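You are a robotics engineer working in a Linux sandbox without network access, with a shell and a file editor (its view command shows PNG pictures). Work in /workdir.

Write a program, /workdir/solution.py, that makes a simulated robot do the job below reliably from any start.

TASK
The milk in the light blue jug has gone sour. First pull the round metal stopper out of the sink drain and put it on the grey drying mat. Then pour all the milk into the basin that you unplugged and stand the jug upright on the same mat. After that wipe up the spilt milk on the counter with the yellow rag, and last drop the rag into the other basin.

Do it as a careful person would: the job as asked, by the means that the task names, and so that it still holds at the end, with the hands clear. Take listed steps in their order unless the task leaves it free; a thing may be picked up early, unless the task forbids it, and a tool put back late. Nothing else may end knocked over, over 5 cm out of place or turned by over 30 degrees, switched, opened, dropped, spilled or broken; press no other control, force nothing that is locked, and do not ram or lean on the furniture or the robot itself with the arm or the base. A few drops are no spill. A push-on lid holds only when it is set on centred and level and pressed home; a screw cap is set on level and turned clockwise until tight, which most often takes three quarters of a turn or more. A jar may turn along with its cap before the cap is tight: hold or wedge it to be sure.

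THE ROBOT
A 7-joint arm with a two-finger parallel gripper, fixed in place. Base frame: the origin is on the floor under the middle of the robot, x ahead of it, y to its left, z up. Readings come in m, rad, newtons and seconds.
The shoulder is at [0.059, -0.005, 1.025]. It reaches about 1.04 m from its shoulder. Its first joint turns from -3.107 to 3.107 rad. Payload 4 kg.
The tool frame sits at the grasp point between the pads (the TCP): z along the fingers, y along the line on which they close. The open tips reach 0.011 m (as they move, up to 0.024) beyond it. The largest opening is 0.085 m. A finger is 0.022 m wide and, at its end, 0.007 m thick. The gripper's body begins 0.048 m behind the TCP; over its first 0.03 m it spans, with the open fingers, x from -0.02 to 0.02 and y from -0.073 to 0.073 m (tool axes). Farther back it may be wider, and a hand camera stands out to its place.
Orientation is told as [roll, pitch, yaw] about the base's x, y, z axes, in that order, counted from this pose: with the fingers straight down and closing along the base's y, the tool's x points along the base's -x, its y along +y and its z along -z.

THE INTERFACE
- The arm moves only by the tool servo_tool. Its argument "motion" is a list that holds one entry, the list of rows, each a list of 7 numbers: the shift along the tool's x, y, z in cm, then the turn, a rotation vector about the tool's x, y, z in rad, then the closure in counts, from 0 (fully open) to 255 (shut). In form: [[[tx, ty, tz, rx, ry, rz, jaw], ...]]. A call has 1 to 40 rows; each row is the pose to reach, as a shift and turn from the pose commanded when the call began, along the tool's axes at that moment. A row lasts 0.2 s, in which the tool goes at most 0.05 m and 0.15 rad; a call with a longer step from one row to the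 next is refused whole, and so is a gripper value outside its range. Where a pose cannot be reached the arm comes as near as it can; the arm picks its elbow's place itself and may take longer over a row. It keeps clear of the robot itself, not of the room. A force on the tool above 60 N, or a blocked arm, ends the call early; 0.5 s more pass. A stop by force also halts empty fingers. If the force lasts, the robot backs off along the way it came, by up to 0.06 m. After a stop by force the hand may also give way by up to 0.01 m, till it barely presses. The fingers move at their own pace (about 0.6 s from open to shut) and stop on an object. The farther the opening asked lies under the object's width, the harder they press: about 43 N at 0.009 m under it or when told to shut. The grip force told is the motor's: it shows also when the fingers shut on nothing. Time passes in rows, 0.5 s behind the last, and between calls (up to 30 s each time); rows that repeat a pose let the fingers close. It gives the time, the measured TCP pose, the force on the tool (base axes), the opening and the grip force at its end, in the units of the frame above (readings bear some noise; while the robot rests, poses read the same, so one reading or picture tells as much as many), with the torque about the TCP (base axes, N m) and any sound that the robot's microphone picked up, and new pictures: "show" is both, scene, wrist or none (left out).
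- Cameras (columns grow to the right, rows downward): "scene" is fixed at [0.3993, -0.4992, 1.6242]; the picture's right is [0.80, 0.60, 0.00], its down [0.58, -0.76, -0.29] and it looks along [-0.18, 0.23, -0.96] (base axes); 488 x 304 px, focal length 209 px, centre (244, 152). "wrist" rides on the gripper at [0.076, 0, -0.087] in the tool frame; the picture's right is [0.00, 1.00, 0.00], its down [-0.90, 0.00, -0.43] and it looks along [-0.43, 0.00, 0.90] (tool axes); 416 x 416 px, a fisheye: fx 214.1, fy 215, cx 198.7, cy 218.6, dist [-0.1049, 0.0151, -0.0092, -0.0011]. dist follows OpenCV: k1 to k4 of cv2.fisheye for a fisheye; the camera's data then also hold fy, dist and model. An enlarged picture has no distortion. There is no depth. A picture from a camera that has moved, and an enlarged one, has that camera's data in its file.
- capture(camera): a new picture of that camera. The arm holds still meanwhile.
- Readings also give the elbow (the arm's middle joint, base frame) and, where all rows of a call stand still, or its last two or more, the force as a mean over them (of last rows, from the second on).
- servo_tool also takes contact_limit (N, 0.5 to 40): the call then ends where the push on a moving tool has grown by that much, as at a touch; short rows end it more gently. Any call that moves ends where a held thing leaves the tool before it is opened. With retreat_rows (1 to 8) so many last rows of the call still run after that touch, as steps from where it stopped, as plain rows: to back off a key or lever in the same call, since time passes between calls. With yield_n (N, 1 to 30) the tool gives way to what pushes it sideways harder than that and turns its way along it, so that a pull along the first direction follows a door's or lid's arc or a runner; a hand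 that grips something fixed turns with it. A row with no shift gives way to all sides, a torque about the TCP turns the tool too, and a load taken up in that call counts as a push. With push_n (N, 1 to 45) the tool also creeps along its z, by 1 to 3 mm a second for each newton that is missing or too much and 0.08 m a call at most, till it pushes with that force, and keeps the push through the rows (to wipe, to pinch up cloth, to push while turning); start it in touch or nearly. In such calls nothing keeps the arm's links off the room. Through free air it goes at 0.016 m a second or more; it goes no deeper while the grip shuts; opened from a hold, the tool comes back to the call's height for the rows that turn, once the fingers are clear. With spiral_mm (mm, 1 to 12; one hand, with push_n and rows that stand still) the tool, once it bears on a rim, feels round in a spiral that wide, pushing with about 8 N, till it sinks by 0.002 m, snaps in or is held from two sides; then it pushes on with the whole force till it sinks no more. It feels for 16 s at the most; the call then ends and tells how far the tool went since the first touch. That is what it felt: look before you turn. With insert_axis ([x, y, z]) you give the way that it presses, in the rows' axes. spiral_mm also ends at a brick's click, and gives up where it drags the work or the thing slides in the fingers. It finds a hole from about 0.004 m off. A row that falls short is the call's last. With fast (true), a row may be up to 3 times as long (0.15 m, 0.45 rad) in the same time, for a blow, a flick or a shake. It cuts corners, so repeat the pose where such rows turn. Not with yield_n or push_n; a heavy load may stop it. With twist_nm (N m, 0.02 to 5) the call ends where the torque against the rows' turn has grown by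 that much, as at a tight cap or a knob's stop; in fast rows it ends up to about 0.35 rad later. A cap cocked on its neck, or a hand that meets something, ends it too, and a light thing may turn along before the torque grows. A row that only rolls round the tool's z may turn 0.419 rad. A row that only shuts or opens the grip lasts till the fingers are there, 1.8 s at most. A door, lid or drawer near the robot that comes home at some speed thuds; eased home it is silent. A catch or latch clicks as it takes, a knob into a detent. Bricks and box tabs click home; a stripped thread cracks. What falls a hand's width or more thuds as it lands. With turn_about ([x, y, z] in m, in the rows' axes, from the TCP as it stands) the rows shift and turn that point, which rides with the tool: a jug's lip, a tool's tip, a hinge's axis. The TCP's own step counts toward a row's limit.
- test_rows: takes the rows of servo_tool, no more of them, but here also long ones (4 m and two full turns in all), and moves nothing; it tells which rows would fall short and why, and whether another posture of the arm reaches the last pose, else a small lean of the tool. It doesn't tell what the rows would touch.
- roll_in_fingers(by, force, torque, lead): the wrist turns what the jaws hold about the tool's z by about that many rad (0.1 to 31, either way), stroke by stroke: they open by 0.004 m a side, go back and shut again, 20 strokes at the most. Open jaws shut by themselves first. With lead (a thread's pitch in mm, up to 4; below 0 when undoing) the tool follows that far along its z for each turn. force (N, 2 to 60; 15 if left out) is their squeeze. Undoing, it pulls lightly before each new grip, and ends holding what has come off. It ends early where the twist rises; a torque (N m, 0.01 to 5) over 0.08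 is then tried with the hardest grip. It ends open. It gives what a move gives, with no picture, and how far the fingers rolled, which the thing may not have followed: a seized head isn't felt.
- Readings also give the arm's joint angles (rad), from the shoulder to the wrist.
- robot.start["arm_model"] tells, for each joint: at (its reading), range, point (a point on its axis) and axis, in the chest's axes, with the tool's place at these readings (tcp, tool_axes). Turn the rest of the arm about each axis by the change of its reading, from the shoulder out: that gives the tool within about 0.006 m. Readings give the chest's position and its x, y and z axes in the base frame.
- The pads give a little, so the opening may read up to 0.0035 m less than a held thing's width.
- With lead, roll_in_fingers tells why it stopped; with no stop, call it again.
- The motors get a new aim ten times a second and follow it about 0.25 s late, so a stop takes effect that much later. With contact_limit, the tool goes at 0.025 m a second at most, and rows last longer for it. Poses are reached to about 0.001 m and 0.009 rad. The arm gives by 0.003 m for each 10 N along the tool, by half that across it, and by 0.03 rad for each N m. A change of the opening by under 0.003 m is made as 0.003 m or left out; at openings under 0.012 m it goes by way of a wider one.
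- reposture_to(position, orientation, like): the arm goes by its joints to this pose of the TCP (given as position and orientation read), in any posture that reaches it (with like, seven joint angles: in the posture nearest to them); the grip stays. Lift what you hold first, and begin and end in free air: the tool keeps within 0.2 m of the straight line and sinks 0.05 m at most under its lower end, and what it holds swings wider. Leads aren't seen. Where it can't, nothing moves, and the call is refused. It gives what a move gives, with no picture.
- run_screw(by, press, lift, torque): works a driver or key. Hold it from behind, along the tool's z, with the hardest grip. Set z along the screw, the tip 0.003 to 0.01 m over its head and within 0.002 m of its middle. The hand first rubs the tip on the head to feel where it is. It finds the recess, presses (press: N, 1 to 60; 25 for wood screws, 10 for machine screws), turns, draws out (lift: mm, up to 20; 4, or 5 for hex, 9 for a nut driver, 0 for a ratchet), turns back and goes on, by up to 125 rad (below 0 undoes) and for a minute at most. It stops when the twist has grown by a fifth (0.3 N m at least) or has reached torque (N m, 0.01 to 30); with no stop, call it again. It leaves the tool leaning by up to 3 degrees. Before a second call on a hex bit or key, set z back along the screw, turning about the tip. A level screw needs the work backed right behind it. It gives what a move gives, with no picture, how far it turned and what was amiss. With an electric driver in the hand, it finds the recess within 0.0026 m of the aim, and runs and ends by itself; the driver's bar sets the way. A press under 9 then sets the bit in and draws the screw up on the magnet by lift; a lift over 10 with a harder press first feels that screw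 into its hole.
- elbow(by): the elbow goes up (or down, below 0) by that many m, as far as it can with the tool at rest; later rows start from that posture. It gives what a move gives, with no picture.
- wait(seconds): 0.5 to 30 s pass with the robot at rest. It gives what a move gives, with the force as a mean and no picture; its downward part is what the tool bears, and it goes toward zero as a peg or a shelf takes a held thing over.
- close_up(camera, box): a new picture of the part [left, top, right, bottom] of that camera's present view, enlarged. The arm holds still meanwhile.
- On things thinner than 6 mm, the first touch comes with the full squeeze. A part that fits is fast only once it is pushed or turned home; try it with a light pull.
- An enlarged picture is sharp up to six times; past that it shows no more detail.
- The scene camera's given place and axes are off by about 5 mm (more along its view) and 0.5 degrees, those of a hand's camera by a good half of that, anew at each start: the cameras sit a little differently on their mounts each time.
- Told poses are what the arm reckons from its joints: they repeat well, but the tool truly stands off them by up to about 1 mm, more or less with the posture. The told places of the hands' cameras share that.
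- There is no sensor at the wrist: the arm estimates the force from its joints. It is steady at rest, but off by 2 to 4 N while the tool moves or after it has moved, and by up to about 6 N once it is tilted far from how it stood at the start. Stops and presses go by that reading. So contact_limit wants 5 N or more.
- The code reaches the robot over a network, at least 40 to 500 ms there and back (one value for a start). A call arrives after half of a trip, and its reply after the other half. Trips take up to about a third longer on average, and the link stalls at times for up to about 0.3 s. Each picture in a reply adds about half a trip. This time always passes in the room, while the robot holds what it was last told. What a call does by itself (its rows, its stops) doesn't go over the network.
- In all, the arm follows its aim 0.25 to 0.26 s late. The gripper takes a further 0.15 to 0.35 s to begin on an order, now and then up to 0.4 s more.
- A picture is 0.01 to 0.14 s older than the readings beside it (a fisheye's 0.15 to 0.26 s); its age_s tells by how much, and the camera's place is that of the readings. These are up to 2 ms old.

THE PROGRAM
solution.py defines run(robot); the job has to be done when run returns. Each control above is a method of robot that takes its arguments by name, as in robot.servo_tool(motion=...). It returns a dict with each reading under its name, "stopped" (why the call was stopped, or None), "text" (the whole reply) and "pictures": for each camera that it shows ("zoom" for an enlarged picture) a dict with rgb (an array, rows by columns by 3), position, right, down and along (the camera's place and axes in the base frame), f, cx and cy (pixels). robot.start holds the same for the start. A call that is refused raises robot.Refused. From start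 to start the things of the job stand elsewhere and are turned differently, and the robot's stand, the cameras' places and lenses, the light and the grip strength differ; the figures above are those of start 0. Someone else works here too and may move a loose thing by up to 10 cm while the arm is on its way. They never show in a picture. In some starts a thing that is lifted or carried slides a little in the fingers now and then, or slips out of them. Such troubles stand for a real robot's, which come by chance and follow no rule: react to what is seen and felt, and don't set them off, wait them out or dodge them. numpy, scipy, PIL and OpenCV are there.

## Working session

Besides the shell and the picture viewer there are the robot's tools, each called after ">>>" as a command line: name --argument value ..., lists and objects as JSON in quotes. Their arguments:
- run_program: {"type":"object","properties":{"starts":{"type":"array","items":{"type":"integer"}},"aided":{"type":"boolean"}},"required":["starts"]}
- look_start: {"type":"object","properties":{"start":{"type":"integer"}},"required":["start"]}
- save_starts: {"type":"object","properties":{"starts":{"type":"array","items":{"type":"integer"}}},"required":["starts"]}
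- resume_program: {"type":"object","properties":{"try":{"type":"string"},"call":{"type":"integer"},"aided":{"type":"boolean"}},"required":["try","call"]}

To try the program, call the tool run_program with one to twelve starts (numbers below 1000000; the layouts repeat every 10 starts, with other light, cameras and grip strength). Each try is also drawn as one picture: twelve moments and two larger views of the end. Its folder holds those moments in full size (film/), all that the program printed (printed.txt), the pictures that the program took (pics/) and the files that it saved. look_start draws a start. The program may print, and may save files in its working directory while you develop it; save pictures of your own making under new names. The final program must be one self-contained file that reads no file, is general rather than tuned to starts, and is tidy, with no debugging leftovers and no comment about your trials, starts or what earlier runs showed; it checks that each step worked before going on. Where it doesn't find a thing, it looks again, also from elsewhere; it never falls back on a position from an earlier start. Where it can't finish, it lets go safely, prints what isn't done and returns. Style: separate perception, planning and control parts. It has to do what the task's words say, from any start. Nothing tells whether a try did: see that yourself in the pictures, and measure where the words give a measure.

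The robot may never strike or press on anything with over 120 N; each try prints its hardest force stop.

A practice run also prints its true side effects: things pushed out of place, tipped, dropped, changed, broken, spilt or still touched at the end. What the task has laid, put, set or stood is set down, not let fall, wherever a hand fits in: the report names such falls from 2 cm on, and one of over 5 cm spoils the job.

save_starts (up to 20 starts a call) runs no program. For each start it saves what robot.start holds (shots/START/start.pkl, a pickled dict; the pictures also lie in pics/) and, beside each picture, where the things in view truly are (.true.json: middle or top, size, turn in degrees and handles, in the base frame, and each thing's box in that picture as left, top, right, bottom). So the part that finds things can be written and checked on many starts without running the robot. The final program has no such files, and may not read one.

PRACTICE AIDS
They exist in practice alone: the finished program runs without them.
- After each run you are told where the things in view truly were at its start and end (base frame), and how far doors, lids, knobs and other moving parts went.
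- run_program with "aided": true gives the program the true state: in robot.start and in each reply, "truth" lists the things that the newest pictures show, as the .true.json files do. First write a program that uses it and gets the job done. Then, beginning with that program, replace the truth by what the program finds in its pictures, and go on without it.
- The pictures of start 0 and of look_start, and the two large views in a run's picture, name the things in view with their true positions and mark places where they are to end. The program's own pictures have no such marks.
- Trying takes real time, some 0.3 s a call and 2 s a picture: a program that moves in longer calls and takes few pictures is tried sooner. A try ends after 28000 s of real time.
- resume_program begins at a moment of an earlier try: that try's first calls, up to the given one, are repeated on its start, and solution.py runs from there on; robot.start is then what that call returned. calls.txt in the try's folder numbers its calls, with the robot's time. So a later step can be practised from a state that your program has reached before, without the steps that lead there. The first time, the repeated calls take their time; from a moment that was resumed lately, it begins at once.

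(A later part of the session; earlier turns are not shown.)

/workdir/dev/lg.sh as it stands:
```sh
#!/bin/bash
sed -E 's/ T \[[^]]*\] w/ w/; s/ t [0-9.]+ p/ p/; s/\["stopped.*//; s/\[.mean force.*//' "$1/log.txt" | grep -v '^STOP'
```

>>> run_program --starts '[20,21,22,23,25,26,27,29]' --aided true

```text
start 20: the program crashed; ended at 155 s after 95 calls; force stops 0; side effects: none; picture: runs/012_start20/film.png
truly, at the start (base frame, m): sink stopper middle [0.38, -0.493, 0.742], turned -45.0 degrees; drying mat middle [0.763, -0.092, 0.917], turned -46.0 degrees; milk jug middle [0.502, 0.153, 0.975], turned 9.0 degrees; washing-up sink middle [0.38, -0.493, 0.811], turned -45.0 degrees; yellow rag middle [0.176, -0.566, 0.915], its own corners [[0.098, -0.528, 0.884], [0.207, -0.639, 0.881], [0.253, -0.602, 0.896], [0.145, -0.49, 0.894]], 47% lying open; disposer sink middle [0.101, -0.772, 0.824], turned -45.0 degrees
truly, at the end (base frame, m): sink stopper middle [0.542, -0.085, 0.935], turned 3.0 degrees; drying mat middle [0.763, -0.092, 0.917], turned -46.0 degrees; milk jug middle [0.628, -0.19, 0.979], turned -150.0 degrees; washing-up sink middle [0.38, -0.493, 0.811], turned -45.0 degrees; yellow rag middle [0.176, -0.566, 0.915], its own corners [[0.098, -0.528, 0.884], [0.207, -0.639, 0.881], [0.253, -0.602, 0.896], [0.145, -0.49, 0.894]], 47% lying open; disposer sink middle [0.101, -0.772, 0.824], turned -45.0 degrees; blue scrub pad middle [0.626, -0.615, 1.013]; sponge caddy middle [0.627, -0.613, 0.967], turned -45.0 degrees; tall candle middle [0.809, -0.332, 1.021], turned -75.0 degrees; loofah scrubber middle [0.259, -0.646, 0.938]
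truly, parts that move: range front right burner dial turns from 0 (shut) to 240 (open) degrees: 0 at the start, 0 to 0 on the way, 0 at the end; range back right burner dial turns from 0 (shut) to 240 (open) degrees: 0 at the start, 0 to 0 on the way, 0 at the end; faucet spout turns from -45 (shut) to 45 (open) degrees: 33 at the start, 33 to 33 on the way, 33 at the end; faucet lever turns from 0 (shut) to 28 (open) degrees: -0 at the start, -0 to -0 on the way, -0 at the end; disposer plate turns from 0 (shut) to 360 (open) degrees: 0 at the start, 0 to 0 on the way, 0 at the end; faucet mixer turns from -40 (shut) to 40 (open) degrees: 30 at the start, 30 to 30 on the way, 30 at the end
Traceback (most recent call last):
  File "solution.py", line 257, in run
    swing(a,rag*[1,1,0]+UP*1.08,tool(ky,D(78))); d=look(a,rag,'rg0',80); print(truth(d,'yellow rag')['centre'])
    ~~~~~^^^^^^^^^^^^^^^^^^^^^^^^^^^^^^^^^^^^^^
  File "solution.py", line 120, in swing
    d=a.path([uncyl(c0+(c1-c0)*i/n) for i in range(1,n+1)],step=step,turn=turn,**kw)
  File "solution.py", line 36, in path
    d=s.take(s.r.servo_tool(motion=[m],**kw))
             ~~~~~~~~~~~~~~^^^^^^^^^^^^^^^^^
Refused: row 1 steps farther than a row can; nothing moved

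start 21: the program ran to its end; ended at 228 s after 132 calls; force stops 0; side effects: none; picture: runs/012_start21/film.png
truly, at the start (base frame, m): sink stopper middle [0.617, 0.12, 0.742], turned 0.0 degrees; drying mat middle [0.646, 0.615, 0.917], turned -1.0 degrees; milk jug middle [0.239, 0.554, 0.975], turned 0.0 degrees; washing-up sink middle [0.617, 0.12, 0.811], turned 0.0 degrees; yellow rag middle [0.524, -0.076, 0.915], its own corners [[0.443, -0.104, 0.884], [0.598, -0.106, 0.881], [0.604, -0.047, 0.896], [0.448, -0.044, 0.894]], 47% lying open; disposer sink middle [0.617, -0.275, 0.824], turned 0.0 degrees; loofah scrubber middle [0.64, -0.074, 0.938]
truly, at the end (base frame, m): sink stopper middle [0.484, 0.463, 0.935], turned 35.0 degrees; drying mat middle [0.646, 0.615, 0.917], turned -1.0 degrees; milk jug middle [0.635, 0.463, 0.979], turned -95.0 degrees; washing-up sink middle [0.617, 0.12, 0.811], turned 0.0 degrees; yellow rag middle [0.563, -0.284, 0.747], its own corners [[0.486, -0.285, 0.749], [0.625, -0.335, 0.748], [0.625, -0.314, 0.709], [0.502, -0.263, 0.748]], 37% lying open; disposer sink middle [0.617, -0.275, 0.824], turned 0.0 degrees; loofah scrubber middle [0.64, -0.074, 0.938]; faucet spout middle [0.824, -0.085, 1.008], turned to 33.0 degrees (shut -45.0, open 45.0); faucet lever middle [0.833, -0.075, 1.063], turned to -0.0 degrees (shut 0.0, open 28.0); hand soap bottle middle [0.89, -0.395, 1.004], turned -62.0 degrees; squeezed lemon half middle [0.847, -0.468, 0.943], turned -50.0 degrees; faucet mixer middle [0.893, -0.04, 1.014], turned to 30.0 degrees (shut -40.0, open 40.0); dish foam bottle middle [0.982, -0.347, 1.027], turned -50.0 degrees
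truly, parts that move: faucet lever turns from 0 (shut) to 28 (open) degrees: -0 at the start, -0 to -0 on the way, -0 at the end; faucet spout turns from -45 (shut) to 45 (open) degrees: 33 at the start, 33 to 33 on the way, 33 at the end; faucet mixer turns from -40 (shut) to 40 (open) degrees: 30 at the start, 30 to 30 on the way, 30 at the end; first sink cabinet door turns from 0 (shut) to 90 (open) degrees: 0 at the start, 0 to 0 on the way, 0 at the end; narrow drawer slides from 0 (shut) to 420 (open) mm: 0 at the start, 0 to 0 on the way, 0 at the end; disposer plate turns from 0 (shut) to 360 (open) degrees: 0 at the start, 0 to 0 on the way, 0 at the end; second sink cabinet door turns from 0 (shut) to 105 (open) degrees: 0 at the start, 0 to 0 on the way, 0 at the end

start 22: the program ran to its end; ended at 263 s after 134 calls; force stops 0; side effects: none; picture: runs/012_start22/film.png
truly, at the start (base frame, m): sink stopper middle [0.451, -0.493, 0.742], turned -45.0 degrees; drying mat middle [0.867, -0.059, 0.917], turned -46.0 degrees; milk jug middle [0.549, 0.107, 0.975], turned -52.0 degrees; washing-up sink middle [0.451, -0.493, 0.811], turned -45.0 degrees; yellow rag middle [0.246, -0.566, 0.915], its own corners [[0.169, -0.528, 0.884], [0.278, -0.639, 0.881], [0.324, -0.602, 0.896], [0.215, -0.49, 0.894]], 47% lying open; disposer sink middle [0.171, -0.772, 0.824], turned -45.0 degrees
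truly, at the end (base frame, m): sink stopper middle [0.645, -0.052, 0.935], turned 0.0 degrees; drying mat middle [0.867, -0.059, 0.917], turned -46.0 degrees; milk jug middle [0.719, -0.155, 0.979], turned -157.0 degrees; washing-up sink middle [0.451, -0.493, 0.811], turned -45.0 degrees; yellow rag middle [0.104, -0.746, 0.758], its own corners [[0.084, -0.669, 0.749], [0.084, -0.815, 0.748], [0.132, -0.824, 0.749], [0.118, -0.677, 0.748]], 43% lying open; disposer sink middle [0.171, -0.772, 0.824], turned -45.0 degrees; loofah scrubber middle [0.33, -0.646, 0.938]; faucet spout middle [0.453, -0.784, 1.008], turned to 33.0 degrees (shut -45.0, open 45.0); faucet lever middle [0.466, -0.783, 1.063], turned to -0.0 degrees (shut 0.0, open 28.0); hand soap bottle middle [0.28, -1.05, 1.004], turned -107.0 degrees; squeezed lemon half middle [0.198, -1.071, 0.943], turned -95.0 degrees; faucet mixer middle [0.533, -0.801, 1.014], turned to 30.0 degrees (shut -40.0, open 40.0); dish foam bottle middle [0.379, -1.081, 1.027], turned -95.0 degrees
truly, parts that move: faucet spout turns from -45 (shut) to 45 (open) degrees: 33 at the start, 33 to 33 on the way, 33 at the end; faucet lever turns from 0 (shut) to 28 (open) degrees: -0 at the start, -0 to -0 on the way, -0 at the end; faucet mixer turns from -40 (shut) to 40 (open) degrees: 30 at the start, 30 to 30 on the way, 30 at the end; disposer plate turns from 0 (shut) to 360 (open) degrees: 0 at the start, 0 to 0 on the way, 0 at the end; narrow drawer slides from 0 (shut) to 420 (open) mm: 0 at the start, 0 to 0 on the way, 0 at the end; second sink cabinet door turns from 0 (shut) to 105 (open) degrees: 0 at the start, 0 to 0 on the way, 0 at the end

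start 23: the program ran to its end; ended at 271 s after 133 calls; force stops 0; side effects: none; picture: runs/012_start23/film.png
truly, at the start (base frame, m): sink stopper middle [0.717, 0.02, 0.742], turned 0.0 degrees; drying mat middle [0.705, 0.581, 0.917], turned -1.0 degrees; milk jug middle [0.312, 0.562, 0.975], turned 1.0 degrees; washing-up sink middle [0.717, 0.02, 0.811], turned 0.0 degrees; yellow rag middle [0.624, -0.176, 0.915], its own corners [[0.543, -0.204, 0.884], [0.698, -0.206, 0.881], [0.704, -0.147, 0.896], [0.548, -0.144, 0.894]], 47% lying open; disposer sink middle [0.717, -0.375, 0.824], turned 0.0 degrees; loofah scrubber middle [0.74, -0.174, 0.938]
truly, at the end (base frame, m): sink stopper middle [0.544, 0.429, 0.935], turned 40.0 degrees; drying mat middle [0.705, 0.581, 0.917], turned -1.0 degrees; milk jug middle [0.69, 0.43, 0.979], turned -99.0 degrees; washing-up sink middle [0.717, 0.02, 0.811], turned 0.0 degrees; yellow rag middle [0.658, -0.399, 0.755], its own corners [[0.581, -0.377, 0.749], [0.682, -0.468, 0.749], [0.737, -0.416, 0.748], [0.608, -0.349, 0.748]], 45% lying open; disposer sink middle [0.717, -0.375, 0.824], turned 0.0 degrees; loofah scrubber middle [0.741, -0.174, 0.938]; faucet spout middle [0.924, -0.185, 1.008], turned to 33.0 degrees (shut -45.0, open 45.0); faucet lever middle [0.933, -0.175, 1.063], turned to -0.0 degrees (shut 0.0, open 28.0); hand soap bottle middle [0.99, -0.495, 1.004], turned -62.0 degrees; squeezed lemon half middle [0.947, -0.568, 0.943], turned -50.0 degrees; faucet mixer middle [0.993, -0.14, 1.014], turned to 30.0 degrees (shut -40.0, open 40.0); dish foam bottle middle [1.082, -0.447, 1.027], turned -50.0 degrees
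truly, parts that move: faucet spout turns from -45 (shut) to 45 (open) degrees: 33 at the start, 33 to 33 on the way, 33 at the end; faucet lever turns from 0 (shut) to 28 (open) degrees: -0 at the start, -0 to -0 on the way, -0 at the end; faucet mixer turns from -40 (shut) to 40 (open) degrees: 30 at the start, 30 to 30 on the way, 30 at the end; disposer plate turns from 0 (shut) to 360 (open) degrees: 0 at the start, 0 to 0 on the way, 0 at the end; narrow drawer slides from 0 (shut) to 420 (open) mm: 0 at the start, 0 to 0 on the way, 0 at the end; range front right burner dial turns from 0 (shut) to 240 (open) degrees: 0 at the start, 0 to 0 on the way, 0 at the end; second sink cabinet door turns from 0 (shut) to 105 (open) degrees: 0 at the start, 0 to 0 on the way, 0 at the end

start 25: the program ran to its end; ended at 238 s after 132 calls; force stops 0; side effects: none; picture: runs/012_start25/film.png
truly, at the start (base frame, m): sink stopper middle [0.617, 0.22, 0.742], turned 0.0 degrees; drying mat middle [0.699, 0.715, 0.917], turned -1.0 degrees; milk jug middle [0.224, 0.686, 0.975], turned -141.0 degrees; washing-up sink middle [0.617, 0.22, 0.811], turned 0.0 degrees; yellow rag middle [0.524, 0.024, 0.915], its own corners [[0.443, -0.004, 0.884], [0.598, -0.006, 0.881], [0.604, 0.053, 0.896], [0.448, 0.056, 0.894]], 47% lying open; disposer sink middle [0.617, -0.175, 0.824], turned 0.0 degrees; loofah scrubber middle [0.64, 0.026, 0.938]
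truly, at the end (base frame, m): drying mat middle [0.699, 0.715, 0.917], turned -1.0 degrees; milk jug middle [0.673, 0.545, 0.979], turned -99.0 degrees; washing-up sink middle [0.617, 0.22, 0.811], turned 0.0 degrees; yellow rag middle [0.557, -0.186, 0.747], its own corners [[0.482, -0.19, 0.748], [0.598, -0.211, 0.725], [0.602, -0.207, 0.694], [0.503, -0.163, 0.748]], 35% lying open; disposer sink middle [0.617, -0.175, 0.824], turned 0.0 degrees; loofah scrubber middle [0.64, 0.026, 0.938]; hand soap pump middle [0.887, -0.289, 1.107], slid to -0.0 (shut 0.0, open 0.013); faucet spout middle [0.824, 0.015, 1.008], turned to 33.0 degrees (shut -45.0, open 45.0); faucet lever middle [0.833, 0.025, 1.063], turned to -0.0 degrees (shut 0.0, open 28.0); hand soap bottle middle [0.89, -0.295, 1.004], turned -62.0 degrees; squeezed lemon half middle [0.847, -0.368, 0.943], turned -50.0 degrees; faucet mixer middle [0.893, 0.06, 1.014], turned to 30.0 degrees (shut -40.0, open 40.0); dish foam bottle middle [0.982, -0.247, 1.027], turned -50.0 degrees; dish foam pump middle [0.981, -0.245, 1.164], slid to -0.0 (shut 0.0, open 0.011)
truly, parts that move: faucet lever turns from 0 (shut) to 28 (open) degrees: -0 at the start, -0 to -0 on the way, -0 at the end; faucet spout turns from -45 (shut) to 45 (open) degrees: 33 at the start, 33 to 33 on the way, 33 at the end; faucet mixer turns from -40 (shut) to 40 (open) degrees: 30 at the start, 30 to 30 on the way, 30 at the end; disposer plate turns from 0 (shut) to 360 (open) degrees: 0 at the start, 0 to 0 on the way, 0 at the end; narrow drawer slides from 0 (shut) to 420 (open) mm: 0 at the start, 0 to 0 on the way, 0 at the end; hand soap pump slides from 0 (shut) to 13 (open) mm: -0 at the start, -0 to -0 on the way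, -0 at the end; dish foam pump slides from 0 (shut) to 11 (open) mm: -0 at the start, -0 to -0 on the way, -0 at the end

start 26: the program ran to its end; ended at 261 s after 145 calls; force stops 0; side effects: spilled 85 ml or g; something was spilt; picture: runs/012_start26/film.png
truly, at the start (base frame, m): sink stopper middle [0.38, -0.422, 0.742], turned -45.0 degrees; drying mat middle [0.762, -0.104, 0.917], turned -46.0 degrees; milk jug middle [0.405, 0.192, 0.975], turned 47.0 degrees; washing-up sink middle [0.38, -0.422, 0.811], turned -45.0 degrees; yellow rag middle [0.176, -0.495, 0.915], its own corners [[0.098, -0.457, 0.884], [0.207, -0.569, 0.881], [0.253, -0.531, 0.896], [0.145, -0.419, 0.894]], 47% lying open; disposer sink middle [0.101, -0.701, 0.824], turned -45.0 degrees
truly, at the end (base frame, m): sink stopper middle [0.54, -0.098, 0.935], turned -3.0 degrees; drying mat middle [0.762, -0.104, 0.917], turned -46.0 degrees; milk jug middle [0.609, -0.18, 0.979], turned -145.0 degrees; washing-up sink middle [0.38, -0.422, 0.811], turned -45.0 degrees; yellow rag middle [0.043, -0.667, 0.752], its own corners [[0.025, -0.597, 0.748], [0.045, -0.746, 0.748], [0.076, -0.73, 0.728], [0.032, -0.608, 0.748]], 42% lying open; disposer sink middle [0.101, -0.701, 0.824], turned -45.0 degrees; loofah scrubber middle [0.26, -0.576, 0.938]; faucet spout middle [0.382, -0.713, 1.008], turned to 33.0 degrees (shut -45.0, open 45.0); faucet lever middle [0.395, -0.712, 1.063], turned to -0.0 degrees (shut 0.0, open 28.0); hand soap bottle middle [0.209, -0.979, 1.004], turned -107.0 degrees; squeezed lemon half middle [0.127, -1.001, 0.943], turned -95.0 degrees; faucet mixer middle [0.462, -0.73, 1.014], turned to 30.0 degrees (shut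 -40.0, open 40.0); dish foam bottle middle [0.308, -1.01, 1.027], turned -95.0 degrees
truly, parts that move: faucet lever turns from 0 (shut) to 28 (open) degrees: -0 at the start, -0 to -0 on the way, -0 at the end; faucet spout turns from -45 (shut) to 45 (open) degrees: 33 at the start, 33 to 33 on the way, 33 at the end; faucet mixer turns from -40 (shut) to 40 (open) degrees: 30 at the start, 30 to 30 on the way, 30 at the end; disposer plate turns from 0 (shut) to 360 (open) degrees: 0 at the start, 0 to 0 on the way, 0 at the end; narrow drawer slides from 0 (shut) to 420 (open) mm: 0 at the start, 0 to 0 on the way, 0 at the end; range front right burner dial turns from 0 (shut) to 240 (open) degrees: 0 at the start, 0 to 0 on the way, 0 at the end

start 27: the program ran to its end; ended at 232 s after 121 calls; force stops 0; side effects: none; picture: runs/012_start27/film.png
truly, at the start (base frame, m): sink stopper middle [0.617, -0.08, 0.742], turned 0.0 degrees; drying mat middle [0.605, 0.498, 0.917], turned -1.0 degrees; milk jug middle [0.225, 0.475, 0.975], turned -71.0 degrees; washing-up sink middle [0.617, -0.08, 0.811], turned 0.0 degrees; yellow rag middle [0.524, -0.276, 0.915], its own corners [[0.443, -0.304, 0.884], [0.598, -0.306, 0.881], [0.604, -0.247, 0.896], [0.448, -0.244, 0.894]], 47% lying open; disposer sink middle [0.617, -0.475, 0.824], turned 0.0 degrees
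truly, at the end (base frame, m): sink stopper middle [0.442, 0.348, 0.935], turned 51.0 degrees; drying mat middle [0.605, 0.498, 0.917], turned -1.0 degrees; milk jug middle [0.565, 0.329, 0.979], turned -107.0 degrees; washing-up sink middle [0.617, -0.08, 0.811], turned 0.0 degrees; yellow rag middle [0.554, -0.505, 0.76], its own corners [[0.484, -0.474, 0.749], [0.598, -0.553, 0.748], [0.624, -0.539, 0.75], [0.51, -0.454, 0.749]], 37% lying open; disposer sink middle [0.617, -0.475, 0.824], turned 0.0 degrees; loofah scrubber middle [0.641, -0.274, 0.938]; hand soap pump middle [0.887, -0.589, 1.107], slid to -0.0 (shut 0.0, open 0.013); faucet spout middle [0.824, -0.285, 1.008], turned to 33.0 degrees (shut -45.0, open 45.0); faucet lever middle [0.833, -0.275, 1.063], turned to -0.0 degrees (shut 0.0, open 28.0); hand soap bottle middle [0.89, -0.595, 1.004], turned -62.0 degrees; squeezed lemon half middle [0.847, -0.668, 0.943], turned -50.0 degrees; faucet mixer middle [0.893, -0.24, 1.014], turned to 30.0 degrees (shut -40.0, open 40.0); dish foam bottle middle [0.982, -0.547, 1.027], turned -50.0 degrees
truly, parts that move: faucet lever turns from 0 (shut) to 28 (open) degrees: -0 at the start, -0 to -0 on the way, -0 at the end; faucet spout turns from -45 (shut) to 45 (open) degrees: 33 at the start, 33 to 33 on the way, 33 at the end; faucet mixer turns from -40 (shut) to 40 (open) degrees: 30 at the start, 30 to 30 on the way, 30 at the end; disposer plate turns from 0 (shut) to 360 (open) degrees: 0 at the start, 0 to 0 on the way, 0 at the end; narrow drawer slides from 0 (shut) to 420 (open) mm: 0 at the start, 0 to 0 on the way, 0 at the end; hand soap pump slides from 0 (shut) to 13 (open) mm: -0 at the start, -0 to -0 on the way, -0 at the end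; second sink cabinet door turns from 0 (shut) to 105 (open) degrees: 0 at the start, 0 to 0 on the way, 0 at the end

start 29: the program ran to its end; ended at 277 s after 146 calls; force stops 0; side effects: milk jug tipped; dish rack was pushed out of place; picture: runs/012_start29/film.png
truly, at the start (base frame, m): sink stopper middle [0.567, -0.13, 0.742], turned 0.0 degrees; drying mat middle [0.555, 0.436, 0.917], turned -1.0 degrees; milk jug middle [0.215, 0.422, 0.975], turned 90.0 degrees; washing-up sink middle [0.567, -0.13, 0.811], turned 0.0 degrees; yellow rag middle [0.474, -0.326, 0.915], its own corners [[0.393, -0.354, 0.884], [0.548, -0.356, 0.881], [0.554, -0.297, 0.896], [0.398, -0.294, 0.894]], 47% lying open; disposer sink middle [0.567, -0.525, 0.824], turned 0.0 degrees; bamboo dish rack middle [0.568, 0.508, 1.046], turned -1.0 degrees; glass candle middle [0.11, 0.63, 0.993], turned 0.0 degrees
truly, at the end (base frame, m): sink stopper middle [0.394, 0.285, 0.935], turned 55.0 degrees; drying mat middle [0.555, 0.436, 0.917], turned -1.0 degrees; milk jug middle [0.603, 0.202, 0.968], turned 109.0 degrees; washing-up sink middle [0.567, -0.13, 0.811], turned 0.0 degrees; yellow rag middle [0.507, -0.544, 0.751], its own corners [[0.445, -0.514, 0.748], [0.551, -0.572, 0.748], [0.568, -0.567, 0.707], [0.478, -0.493, 0.748]], 42% lying open; disposer sink middle [0.567, -0.525, 0.824], turned 0.0 degrees; loofah scrubber middle [0.59, -0.324, 0.938]; hand soap pump middle [0.837, -0.639, 1.107], slid to -0.0 (shut 0.0, open 0.013); faucet spout middle [0.774, -0.335, 1.008], turned to 33.0 degrees (shut -45.0, open 45.0); faucet lever middle [0.783, -0.325, 1.063], turned to -0.0 degrees (shut 0.0, open 28.0); hand soap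 bottle middle [0.84, -0.645, 1.004], turned -62.0 degrees; squeezed lemon half middle [0.797, -0.718, 0.943], turned -50.0 degrees; faucet mixer middle [0.843, -0.29, 1.014], turned to 30.0 degrees (shut -40.0, open 40.0); dish foam bottle middle [0.932, -0.597, 1.027], turned -50.0 degrees; dish foam pump middle [0.931, -0.595, 1.164], slid to -0.0 (shut 0.0, open 0.011)
truly, parts that move: narrow drawer slides from 0 (shut) to 420 (open) mm: 0 at the start, 0 to 0 on the way, 0 at the end; faucet lever turns from 0 (shut) to 28 (open) degrees: -0 at the start, -0 to -0 on the way, -0 at the end; faucet spout turns from -45 (shut) to 45 (open) degrees: 33 at the start, 33 to 33 on the way, 33 at the end; faucet mixer turns from -40 (shut) to 40 (open) degrees: 30 at the start, 30 to 30 on the way, 30 at the end; disposer plate turns from 0 (shut) to 360 (open) degrees: 0 at the start, 0 to 0 on the way, 0 at the end; hand soap pump slides from 0 (shut) to 13 (open) mm: -0 at the start, -0 to -0 on the way, -0 at the end; dish foam pump slides from 0 (shut) to 11 (open) mm: -0 at the start, -0 to -0 on the way, -0 at the end
```

```bash
cd /workdir && for s in 26 29; do echo == $s; dev/lg.sh runs/012_start$s | cut -c1-220; done; echo == 20; dev/lg.sh runs/012_start20 | tail -8 | cut -c1-220; tail -5 runs/012_start20/calls.txt | cut -c1-300
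```

```text
== 26
grip p [0.3768, -0.4188, 0.7646] F [-0.4, -0.1, 2.1] w 0.0216 g 20.9 q [-0.89, 0.73, 0.05, 1.99, -0.71, 0.05, 0.7] 
up p [0.378, -0.4183, 1.0198] F [-1.0, 1.1, -2.2] w 0.0216 g 21.1 q [-0.41, 0.33, 0.69, 1.7, -0.33, 0.83, 0.29] 
   T  sink stopper [0.381, -0.422, 0.998] yaw -45.0 tilt 0 [0.981, 1.014]
over p [0.5365, -0.0976, 1.0192] F [-1.4, 0.0, 0.5] w 0.0216 g 21.3 q [0.13, 0.21, 0.4, 1.8, -0.14, 0.77, 0.13] 
   T  sink stopper [0.541, -0.098, 0.997] yaw -3.0 tilt 0 [0.98, 1.014]
short 0.0157
set p [0.5351, -0.0971, 0.9577] F [-1.5, -0.3, 1.5] w 0.0216 g 20.3 q [0.12, 0.28, 0.4, 1.93, -0.23, 0.58, 0.22] 
   T  sink stopper [0.54, -0.098, 0.935] yaw -3.0 tilt 0 [0.919, 0.952]
jug [0.397 0.184 0.915] 47
turn [-173.  227.  -87.] (0, np.float64(0.7052527427160784))
pinch p [0.3569, 0.183, 1.0222] F [0.5, -0.4, 0.6] w 0.0072 g 20.5 q [0.76, 0.12, 0.24, 1.82, -0.03, 1.2, 1.09] 
turned p [0.3944, 0.2231, 1.0218] F [2.2, -0.6, 3.5] w 0.0069 g 20.5 q [0.94, 0.27, 0.45, 1.64, -0.11, 1.28, -0.36] 
jug [0.399 0.187 0.915] -37
turn [-89. -92. -89.] (0, np.float64(0.7052685112168151))
pinch p [0.3698, 0.1586, 1.0212] F [-0.6, 1.6, 2.9] w 0.0084 g 20.8 q [1.52, 0.24, 1.29, 1.84, -0.24, 1.24, 2.16] 
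turned p [0.3721, 0.2165, 1.0223] F [0.9, 2.7, 7.4] w 0.0081 g 21.2 q [1.63, 0.62, 1.66, 1.74, -0.61, 1.47, 0.89] 
jug [0.398 0.194 0.915] -120
pre p [0.3135, 0.1431, 1.0273] F [-0.3, -0.9, 1.4] w 0.0273 g 0.1 q [0.93, -0.09, -0.39, 2.34, 0.88, 1.1, -2.08] 
loop p [0.362, 0.1307, 0.9803] F [-0.1, 2.0, 0.0] w 0.0108 g 20.4 q [0.82, 0.03, -0.29, 2.44, 1.13, 0.87, -2.23] 
lift p [0.3621, 0.1305, 1.0349] F [-2.6, -1.9, -0.7] w 0.0108 g 20.6 q [0.81, -0.1, -0.28, 2.31, 0.94, 0.97, -1.92] 
   T  milk jug [0.4, 0.161, 0.991] yaw -145.0 tilt 43 [0.891, 1.091]
basin p [0.2494, -0.4155, 1.0321] F [-2.0, -1.0, -5.0] w 0.0108 g 21.1 q [-0.19, -0.03, 0.77, 2.25, 1.07, 0.33, -1.33] 
   T  milk jug [0.258, -0.429, 0.968] yaw 116.0 tilt 69 [0.879, 1.057]
tilt45 p [0.2499, -0.4154, 1.0079] F [-2.9, -1.0, -4.7] w 0.0108 g 20.6 q [-0.11, 0.4, 0.64, 1.98, 0.88, 0.89, -0.95] 
tilt70 p [0.2845, -0.4175, 1.0269] F [-2.5, -0.6, -5.6] w 0.0108 g 19.9 q [-0.09, 0.67, 0.59, 1.72, 0.83, 1.23, -0.67] 
tilt95 p [0.3374, -0.4202, 1.0537] F [-2.5, -1.2, -5.3] w 0.0108 g 21.5 q [-0.09, 0.92, 0.58, 1.44, 0.88, 1.53, -0.37] 
tilt120 p [0.3992, -0.4225, 1.0555] F [-3.2, -0.7, -7.0] w 0.0108 g 21.0 q [-0.09, 1.18, 0.6, 1.22, 1.01, 1.72, -0.06] 
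   T  milk jug [0.35, -0.413, 1.017] yaw -9.0 tilt 122 [0.915, 1.118]
back p [0.2499, -0.4158, 1.0343] F [-1.3, -0.7, -4.9] w 0.0108 g 20.8 q [-0.18, -0.03, 0.77, 2.25, 1.06, 0.34, -1.31] 
   T  milk jug [0.306, -0.426, 1.001] yaw 169.0 tilt 37 [0.907, 1.094]
short 0.03
set p [0.5868, -0.2272, 1.0009] F [-1.9, -0.5, -1.2] w 0.0108 g 20.3 q [0.23, 0.37, 0.53, 1.94, 0.9, 0.32, -1.43] 
   T  milk jug [0.632, -0.186, 0.987] yaw -136.0 tilt 17 [0.916, 1.059]
off p [0.5539, -0.1883, 1.1405] F [-1.9, -1.6, -0.7] w 0.0273 g 0.1 q [0.29, 0.1, 0.41, 1.75, 0.67, 0.78, -1.09] 
   T  milk jug [0.609, -0.18, 0.979] yaw -145.0 tilt 0 [0.919, 1.039]
[0.178, -0.495, 0.915]
raggrip p [0.1769, -0.4939, 0.9328] F [1.2, 1.1, -0.6] w 0.0429 g 21.3 q [-1.05, 0.49, 0.54, 1.68, -0.49, 0.93, 1.01] 
ragup p [0.1751, -0.4953, 1.0675] F [-1.1, 0.4, 0.3] w 0.0069 g 8.8 q [-1.03, 0.37, 0.59, 1.4, -0.37, 1.29, 0.86] 
ragover p [0.3622, 0.3026, 1.0673] F [0.1, -0.8, 0.1] w 0.006 g 6.8 q [0.52, 0.11, -0.3, 1.71, 0.04, 1.06, -0.04] 
short 0.0127
dab p [0.363, 0.3035, 0.9477] F [-1.2, 0.4, 4.1] w 0.006 g 7.4 q [0.59, 0.24, -0.24, 1.97, 0.1, 0.67, -0.09] 
wiped p [0.3002, 0.3257, 0.946] F [1.4, 3.8, 7.9] w 0.006 g 7.5 q [0.75, 0.19, -0.26, 2.05, 0.18, 0.64, -0.34] 
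short 0.0127
wiped p [0.3857, 0.2407, 0.9461] F [1.8, 2.7, 5.7] w 0.006 g 7.8 q [0.35, 0.2, -0.28, 2.05, 0.02, 0.64, 0.15] 
short 0.0128
wiped p [0.3008, 0.3264, 0.9464] F [2.3, 3.5, 7.1] w 0.006 g 7.1 q [0.66, 0.2, -0.36, 2.04, 0.21, 0.65, -0.37] 
other p [0.0366, -0.6645, 1.0794] F [0.7, -0.6, -0.4] w 0.006 g 7.1 q [-1.22, 0.61, 0.77, 1.12, -0.56, 1.14, 0.33] 
   T  yellow rag [0.043, -0.667, 0.752] yaw None tilt None None
== 29
grip p [0.5625, -0.1276, 0.7654] F [2.2, -2.8, 2.5] w 0.0207 g 24.4 q [-0.21, 0.72, 0.06, 2.01, -0.76, 0.05, 0.74] 
up p [0.5622, -0.128, 1.0196] F [1.9, -2.7, -2.8] w 0.0207 g 24.5 q [0.28, 0.31, 0.7, 1.71, -0.32, 0.83, 0.28] 
   T  sink stopper [0.567, -0.13, 0.997] yaw 0.0 tilt 3 [0.978, 1.016]
over p [0.3886, 0.2801, 1.0192] F [0.3, -2.4, -0.3] w 0.0207 g 25.0 q [0.96, 0.08, 0.28, 1.95, -0.04, 0.74, 0.05] 
   T  sink stopper [0.393, 0.283, 0.996] yaw 55.0 tilt 3 [0.977, 1.015]
short 0.0177
set p [0.3896, 0.2815, 0.9597] F [-1.1, -3.1, 1.6] w 0.0207 g 24.5 q [0.98, 0.17, 0.32, 2.07, -0.13, 0.54, 0.13] 
   T  sink stopper [0.394, 0.285, 0.935] yaw 55.0 tilt 0 [0.919, 0.952]
jug [0.215 0.411 0.915] 90
turn [-176.  225.  -88.] (0, np.float64(0.6768061533357705))
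pinch p [0.1865, 0.3822, 1.0215] F [2.8, -2.1, 1.3] w 0.0065 g 25.1 q [1.37, 0.24, 0.15, 1.66, -0.03, 1.23, 1.14] 
turned p [0.1857, 0.4387, 1.0226] F [2.6, 0.0, 6.6] w 0.0061 g 25.0 q [1.58, 0.39, 0.41, 1.47, -0.14, 1.32, -0.33] 
jug [0.212 0.415 0.915] 3
turn [-88. -97. -88.] (0, np.float64(0.6755825736798822))
pinch p [0.2069, 0.376, 1.0215] F [0.7, -1.5, 1.7] w 0.0076 g 24.9 q [1.73, 0.28, 0.7, 1.67, -0.19, 1.25, 2.03] 
turned p [0.1723, 0.4197, 1.0227] F [1.6, -0.7, 7.0] w 0.0072 g 25.0 q [1.71, 0.35, 0.55, 1.55, -0.16, 1.3, 0.35] 
jug [0.207 0.419 0.915] -79
short 0.0118 [ 1.11 -0.22 -0.51  2.09  0.63  0.91 -1.28]
short 0.0356
pre p [0.1779, 0.3286, 1.0639] F [-0.2, -0.2, -1.2] w 0.0268 g 0.0 q [2.98, -0.35, 0.89, 2.22, 1.05, 1.29, -1.85] ["out of reach, approached as far as the arm can: row 2 (row 2: the arm would meet the robot's body; short
loop p [0.221, 0.3475, 0.9801] F [-1.8, -1.6, -1.5] w 0.0108 g 25.0 q [2.67, 0.01, 1.14, 2.4, 1.2, 0.57, -1.87] 
lift p [0.2205, 0.3466, 1.0332] F [-1.8, -4.1, -5.9] w 0.0108 g 25.0 q [2.6, -0.16, 0.91, 2.26, 1.04, 0.88, -1.67] 
   T  milk jug [0.208, 0.407, 1.025] yaw -78.0 tilt 3 [0.961, 1.09]
short 0.0069 [ 1.52 -0.61  1.28  2.28  1.51  1.07 -1.69]
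basin p [0.4602, -0.2055, 1.0272] F [1.1, -2.9, -6.7] w 0.0108 g 24.6 q [1.52, -0.61, 1.28, 2.28, 1.51, 1.07, -1.69] 
   T  milk jug [0.504, -0.164, 1.021] yaw -135.0 tilt 5 [0.954, 1.087]
tilt45 p [0.4611, -0.2059, 1.0084] F [1.6, -4.1, -6.6] w 0.0108 g 24.6 q [2.37, -0.62, 1.94, 2.01, 1.37, 1.62, -1.34] 
tilt70 p [0.4899, -0.1854, 1.0272] F [3.4, -5.0, -3.7] w 0.0108 g 24.8 q [2.78, -0.76, 2.3, 1.74, 1.36, 1.9, -1.05] 
tilt95 p [0.5264, -0.1594, 1.052] F [4.4, -4.5, -4.9] w 0.0108 g 25.3 q [3.06, -0.88, 2.6, 1.51, 1.41, 2.05, -0.7] ['out of reach, approached as far as the arm can: row 15 (row 15: joint 1, 6 at its end (1 is at the shou
tilt120 p [0.5263, -0.1595, 1.0521] F [4.4, -4.5, -4.9] w 0.0108 g 25.4 q [3.06, -0.88, 2.6, 1.51, 1.41, 2.05, -0.7] ['out of reach, approached as far as the arm can: row 1 (row 1: joint 1, 6 at its end (1 is at the shou
   T  milk jug [0.515, -0.158, 0.992] yaw -29.0 tilt 95 [0.913, 1.071]
back p [0.5278, -0.1603, 1.0519] F [4.4, -3.8, -4.0] w 0.0108 g 24.5 q [3.06, -0.89, 2.6, 1.51, 1.42, 2.05, -0.69] ['out of reach, approached as far as the arm can: row 1 (row 1: joint 1, 6 at its end (1 is at the should
   T  milk jug [0.516, -0.159, 0.992] yaw -27.0 tilt 95 [0.912, 1.072]
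short 0.0279
short 0.054
set p [0.5229, 0.2356, 1.0239] F [-0.1, -6.9, 2.3] w 0.0104 g 24.5 q [2.81, -0.47, 1.78, 2.09, 1.51, 0.95, -1.85] 
   T  milk jug [0.55, 0.198, 0.99] yaw 129.0 tilt 49 [0.888, 1.092]
off p [0.4735, 0.2314, 1.1624] F [0.3, -4.3, -4.0] w 0.0268 g 0.0 q [2.38, -0.36, 1.18, 1.86, 1.12, 1.19, -1.47] 
   T  milk jug [0.603, 0.202, 0.968] yaw 109.0 tilt 89 [0.886, 1.05]
[0.474, -0.326, 0.915]
raggrip p [0.4736, -0.3243, 0.9328] F [-2.8, 2.8, 2.6] w 0.0428 g 24.4 q [1.67, -1.25, 1.34, 1.61, 1.27, 1.57, -0.21] 
ragup p [0.4737, -0.3258, 1.0676] F [0.4, -1.6, -1.2] w 0.0051 g 16.0 q [1.73, -1.05, 1.23, 1.32, 1.13, 1.78, -0.09] 
ragover p [0.0431, 0.3692, 1.0631] F [3.1, -2.2, 0.1] w 0.0051 g 14.9 q [2.92, -0.17, 1.15, 1.9, 0.22, 1.06, -0.22] 
short 0.0146
dab p [0.0423, 0.3708, 0.9496] F [0.3, -1.1, 5.4] w 0.0051 g 16.0 q [2.24, 0.11, 0.69, 2.16, -0.13, 0.64, 0.15] 
wiped p [0.0364, 0.3984, 0.9492] F [0.2, -1.0, 1.6] w 0.0051 g 15.4 q [1.96, 0.17, 0.38, 2.06, -0.11, 0.67, 0.1] ['stops so far: 1', "stopped in row 26: the arm was blocked (arm near the robot's body); the commanded pose
short 0.0151
wiped p [0.104, 0.345, 0.9475] F [2.2, 2.4, 6.6] w 0.0051 g 15.1 q [1.07, 0.07, -0.34, 2.18, -0.04, 0.63, 0.25] ['stops so far: 1']
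short 0.0136
wiped p [-0.0166, 0.3393, 0.9469] F [-1.0, 2.3, 6.8] w 0.0051 g 16.1 q [1.33, 0.09, -0.54, 2.18, 0.18, 0.63, -0.39] ['stops so far: 1']
short 0.1471 [ 1.62 -0.16 -0.16  1.97  0.02  1.04 -0.18]
other p [0.4966, -0.5455, 1.0798] F [1.1, -2.2, 0.5] w 0.0051 g 15.5 q [-0.57, 0.71, 0.78, 0.95, -0.61, 1.22, 0.3] ['stops so far: 1']
   T  yellow rag [0.507, -0.544, 0.751] yaw None tilt None None
== 20
   T  milk jug [0.311, -0.466, 0.977] yaw -168.0 tilt 43 [0.877, 1.077]
back p [0.2751, -0.4749, 1.024] F [-1.8, -2.5, -5.9] w 0.0109 g 43.0 q [-3.06, -0.97, -1.54, 1.74, -0.5, 0.76, 0.28] ['out of reach, approached as far as the arm can: row 1 (row 1: joint 1 at its end (1 is at the shoulde
   T  milk jug [0.314, -0.466, 0.977] yaw -168.0 tilt 45 [0.876, 1.077]
short 0.0287
set p [0.5886, -0.2154, 0.9997] F [-3.2, -4.2, -2.1] w 0.0109 g 43.0 q [-2.49, -0.67, -1.85, 1.91, -0.95, 0.35, 0.29] 
   T  milk jug [0.644, -0.19, 0.985] yaw -153.0 tilt 9 [0.915, 1.055]
off p [0.5548, -0.1786, 1.1401] F [-3.8, -1.8, -1.5] w 0.0269 g 0.1 q [-2.18, -0.64, -1.36, 1.71, -0.65, 0.8, 0.05] 
   T  milk jug [0.628, -0.19, 0.979] yaw -150.0 tilt 0 [0.919, 1.039]
90 141.2 s capture
91 147.5 s servo_tool
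92 147.8 s capture
93 148.2 s close_up
94 154.9 s servo_tool
```

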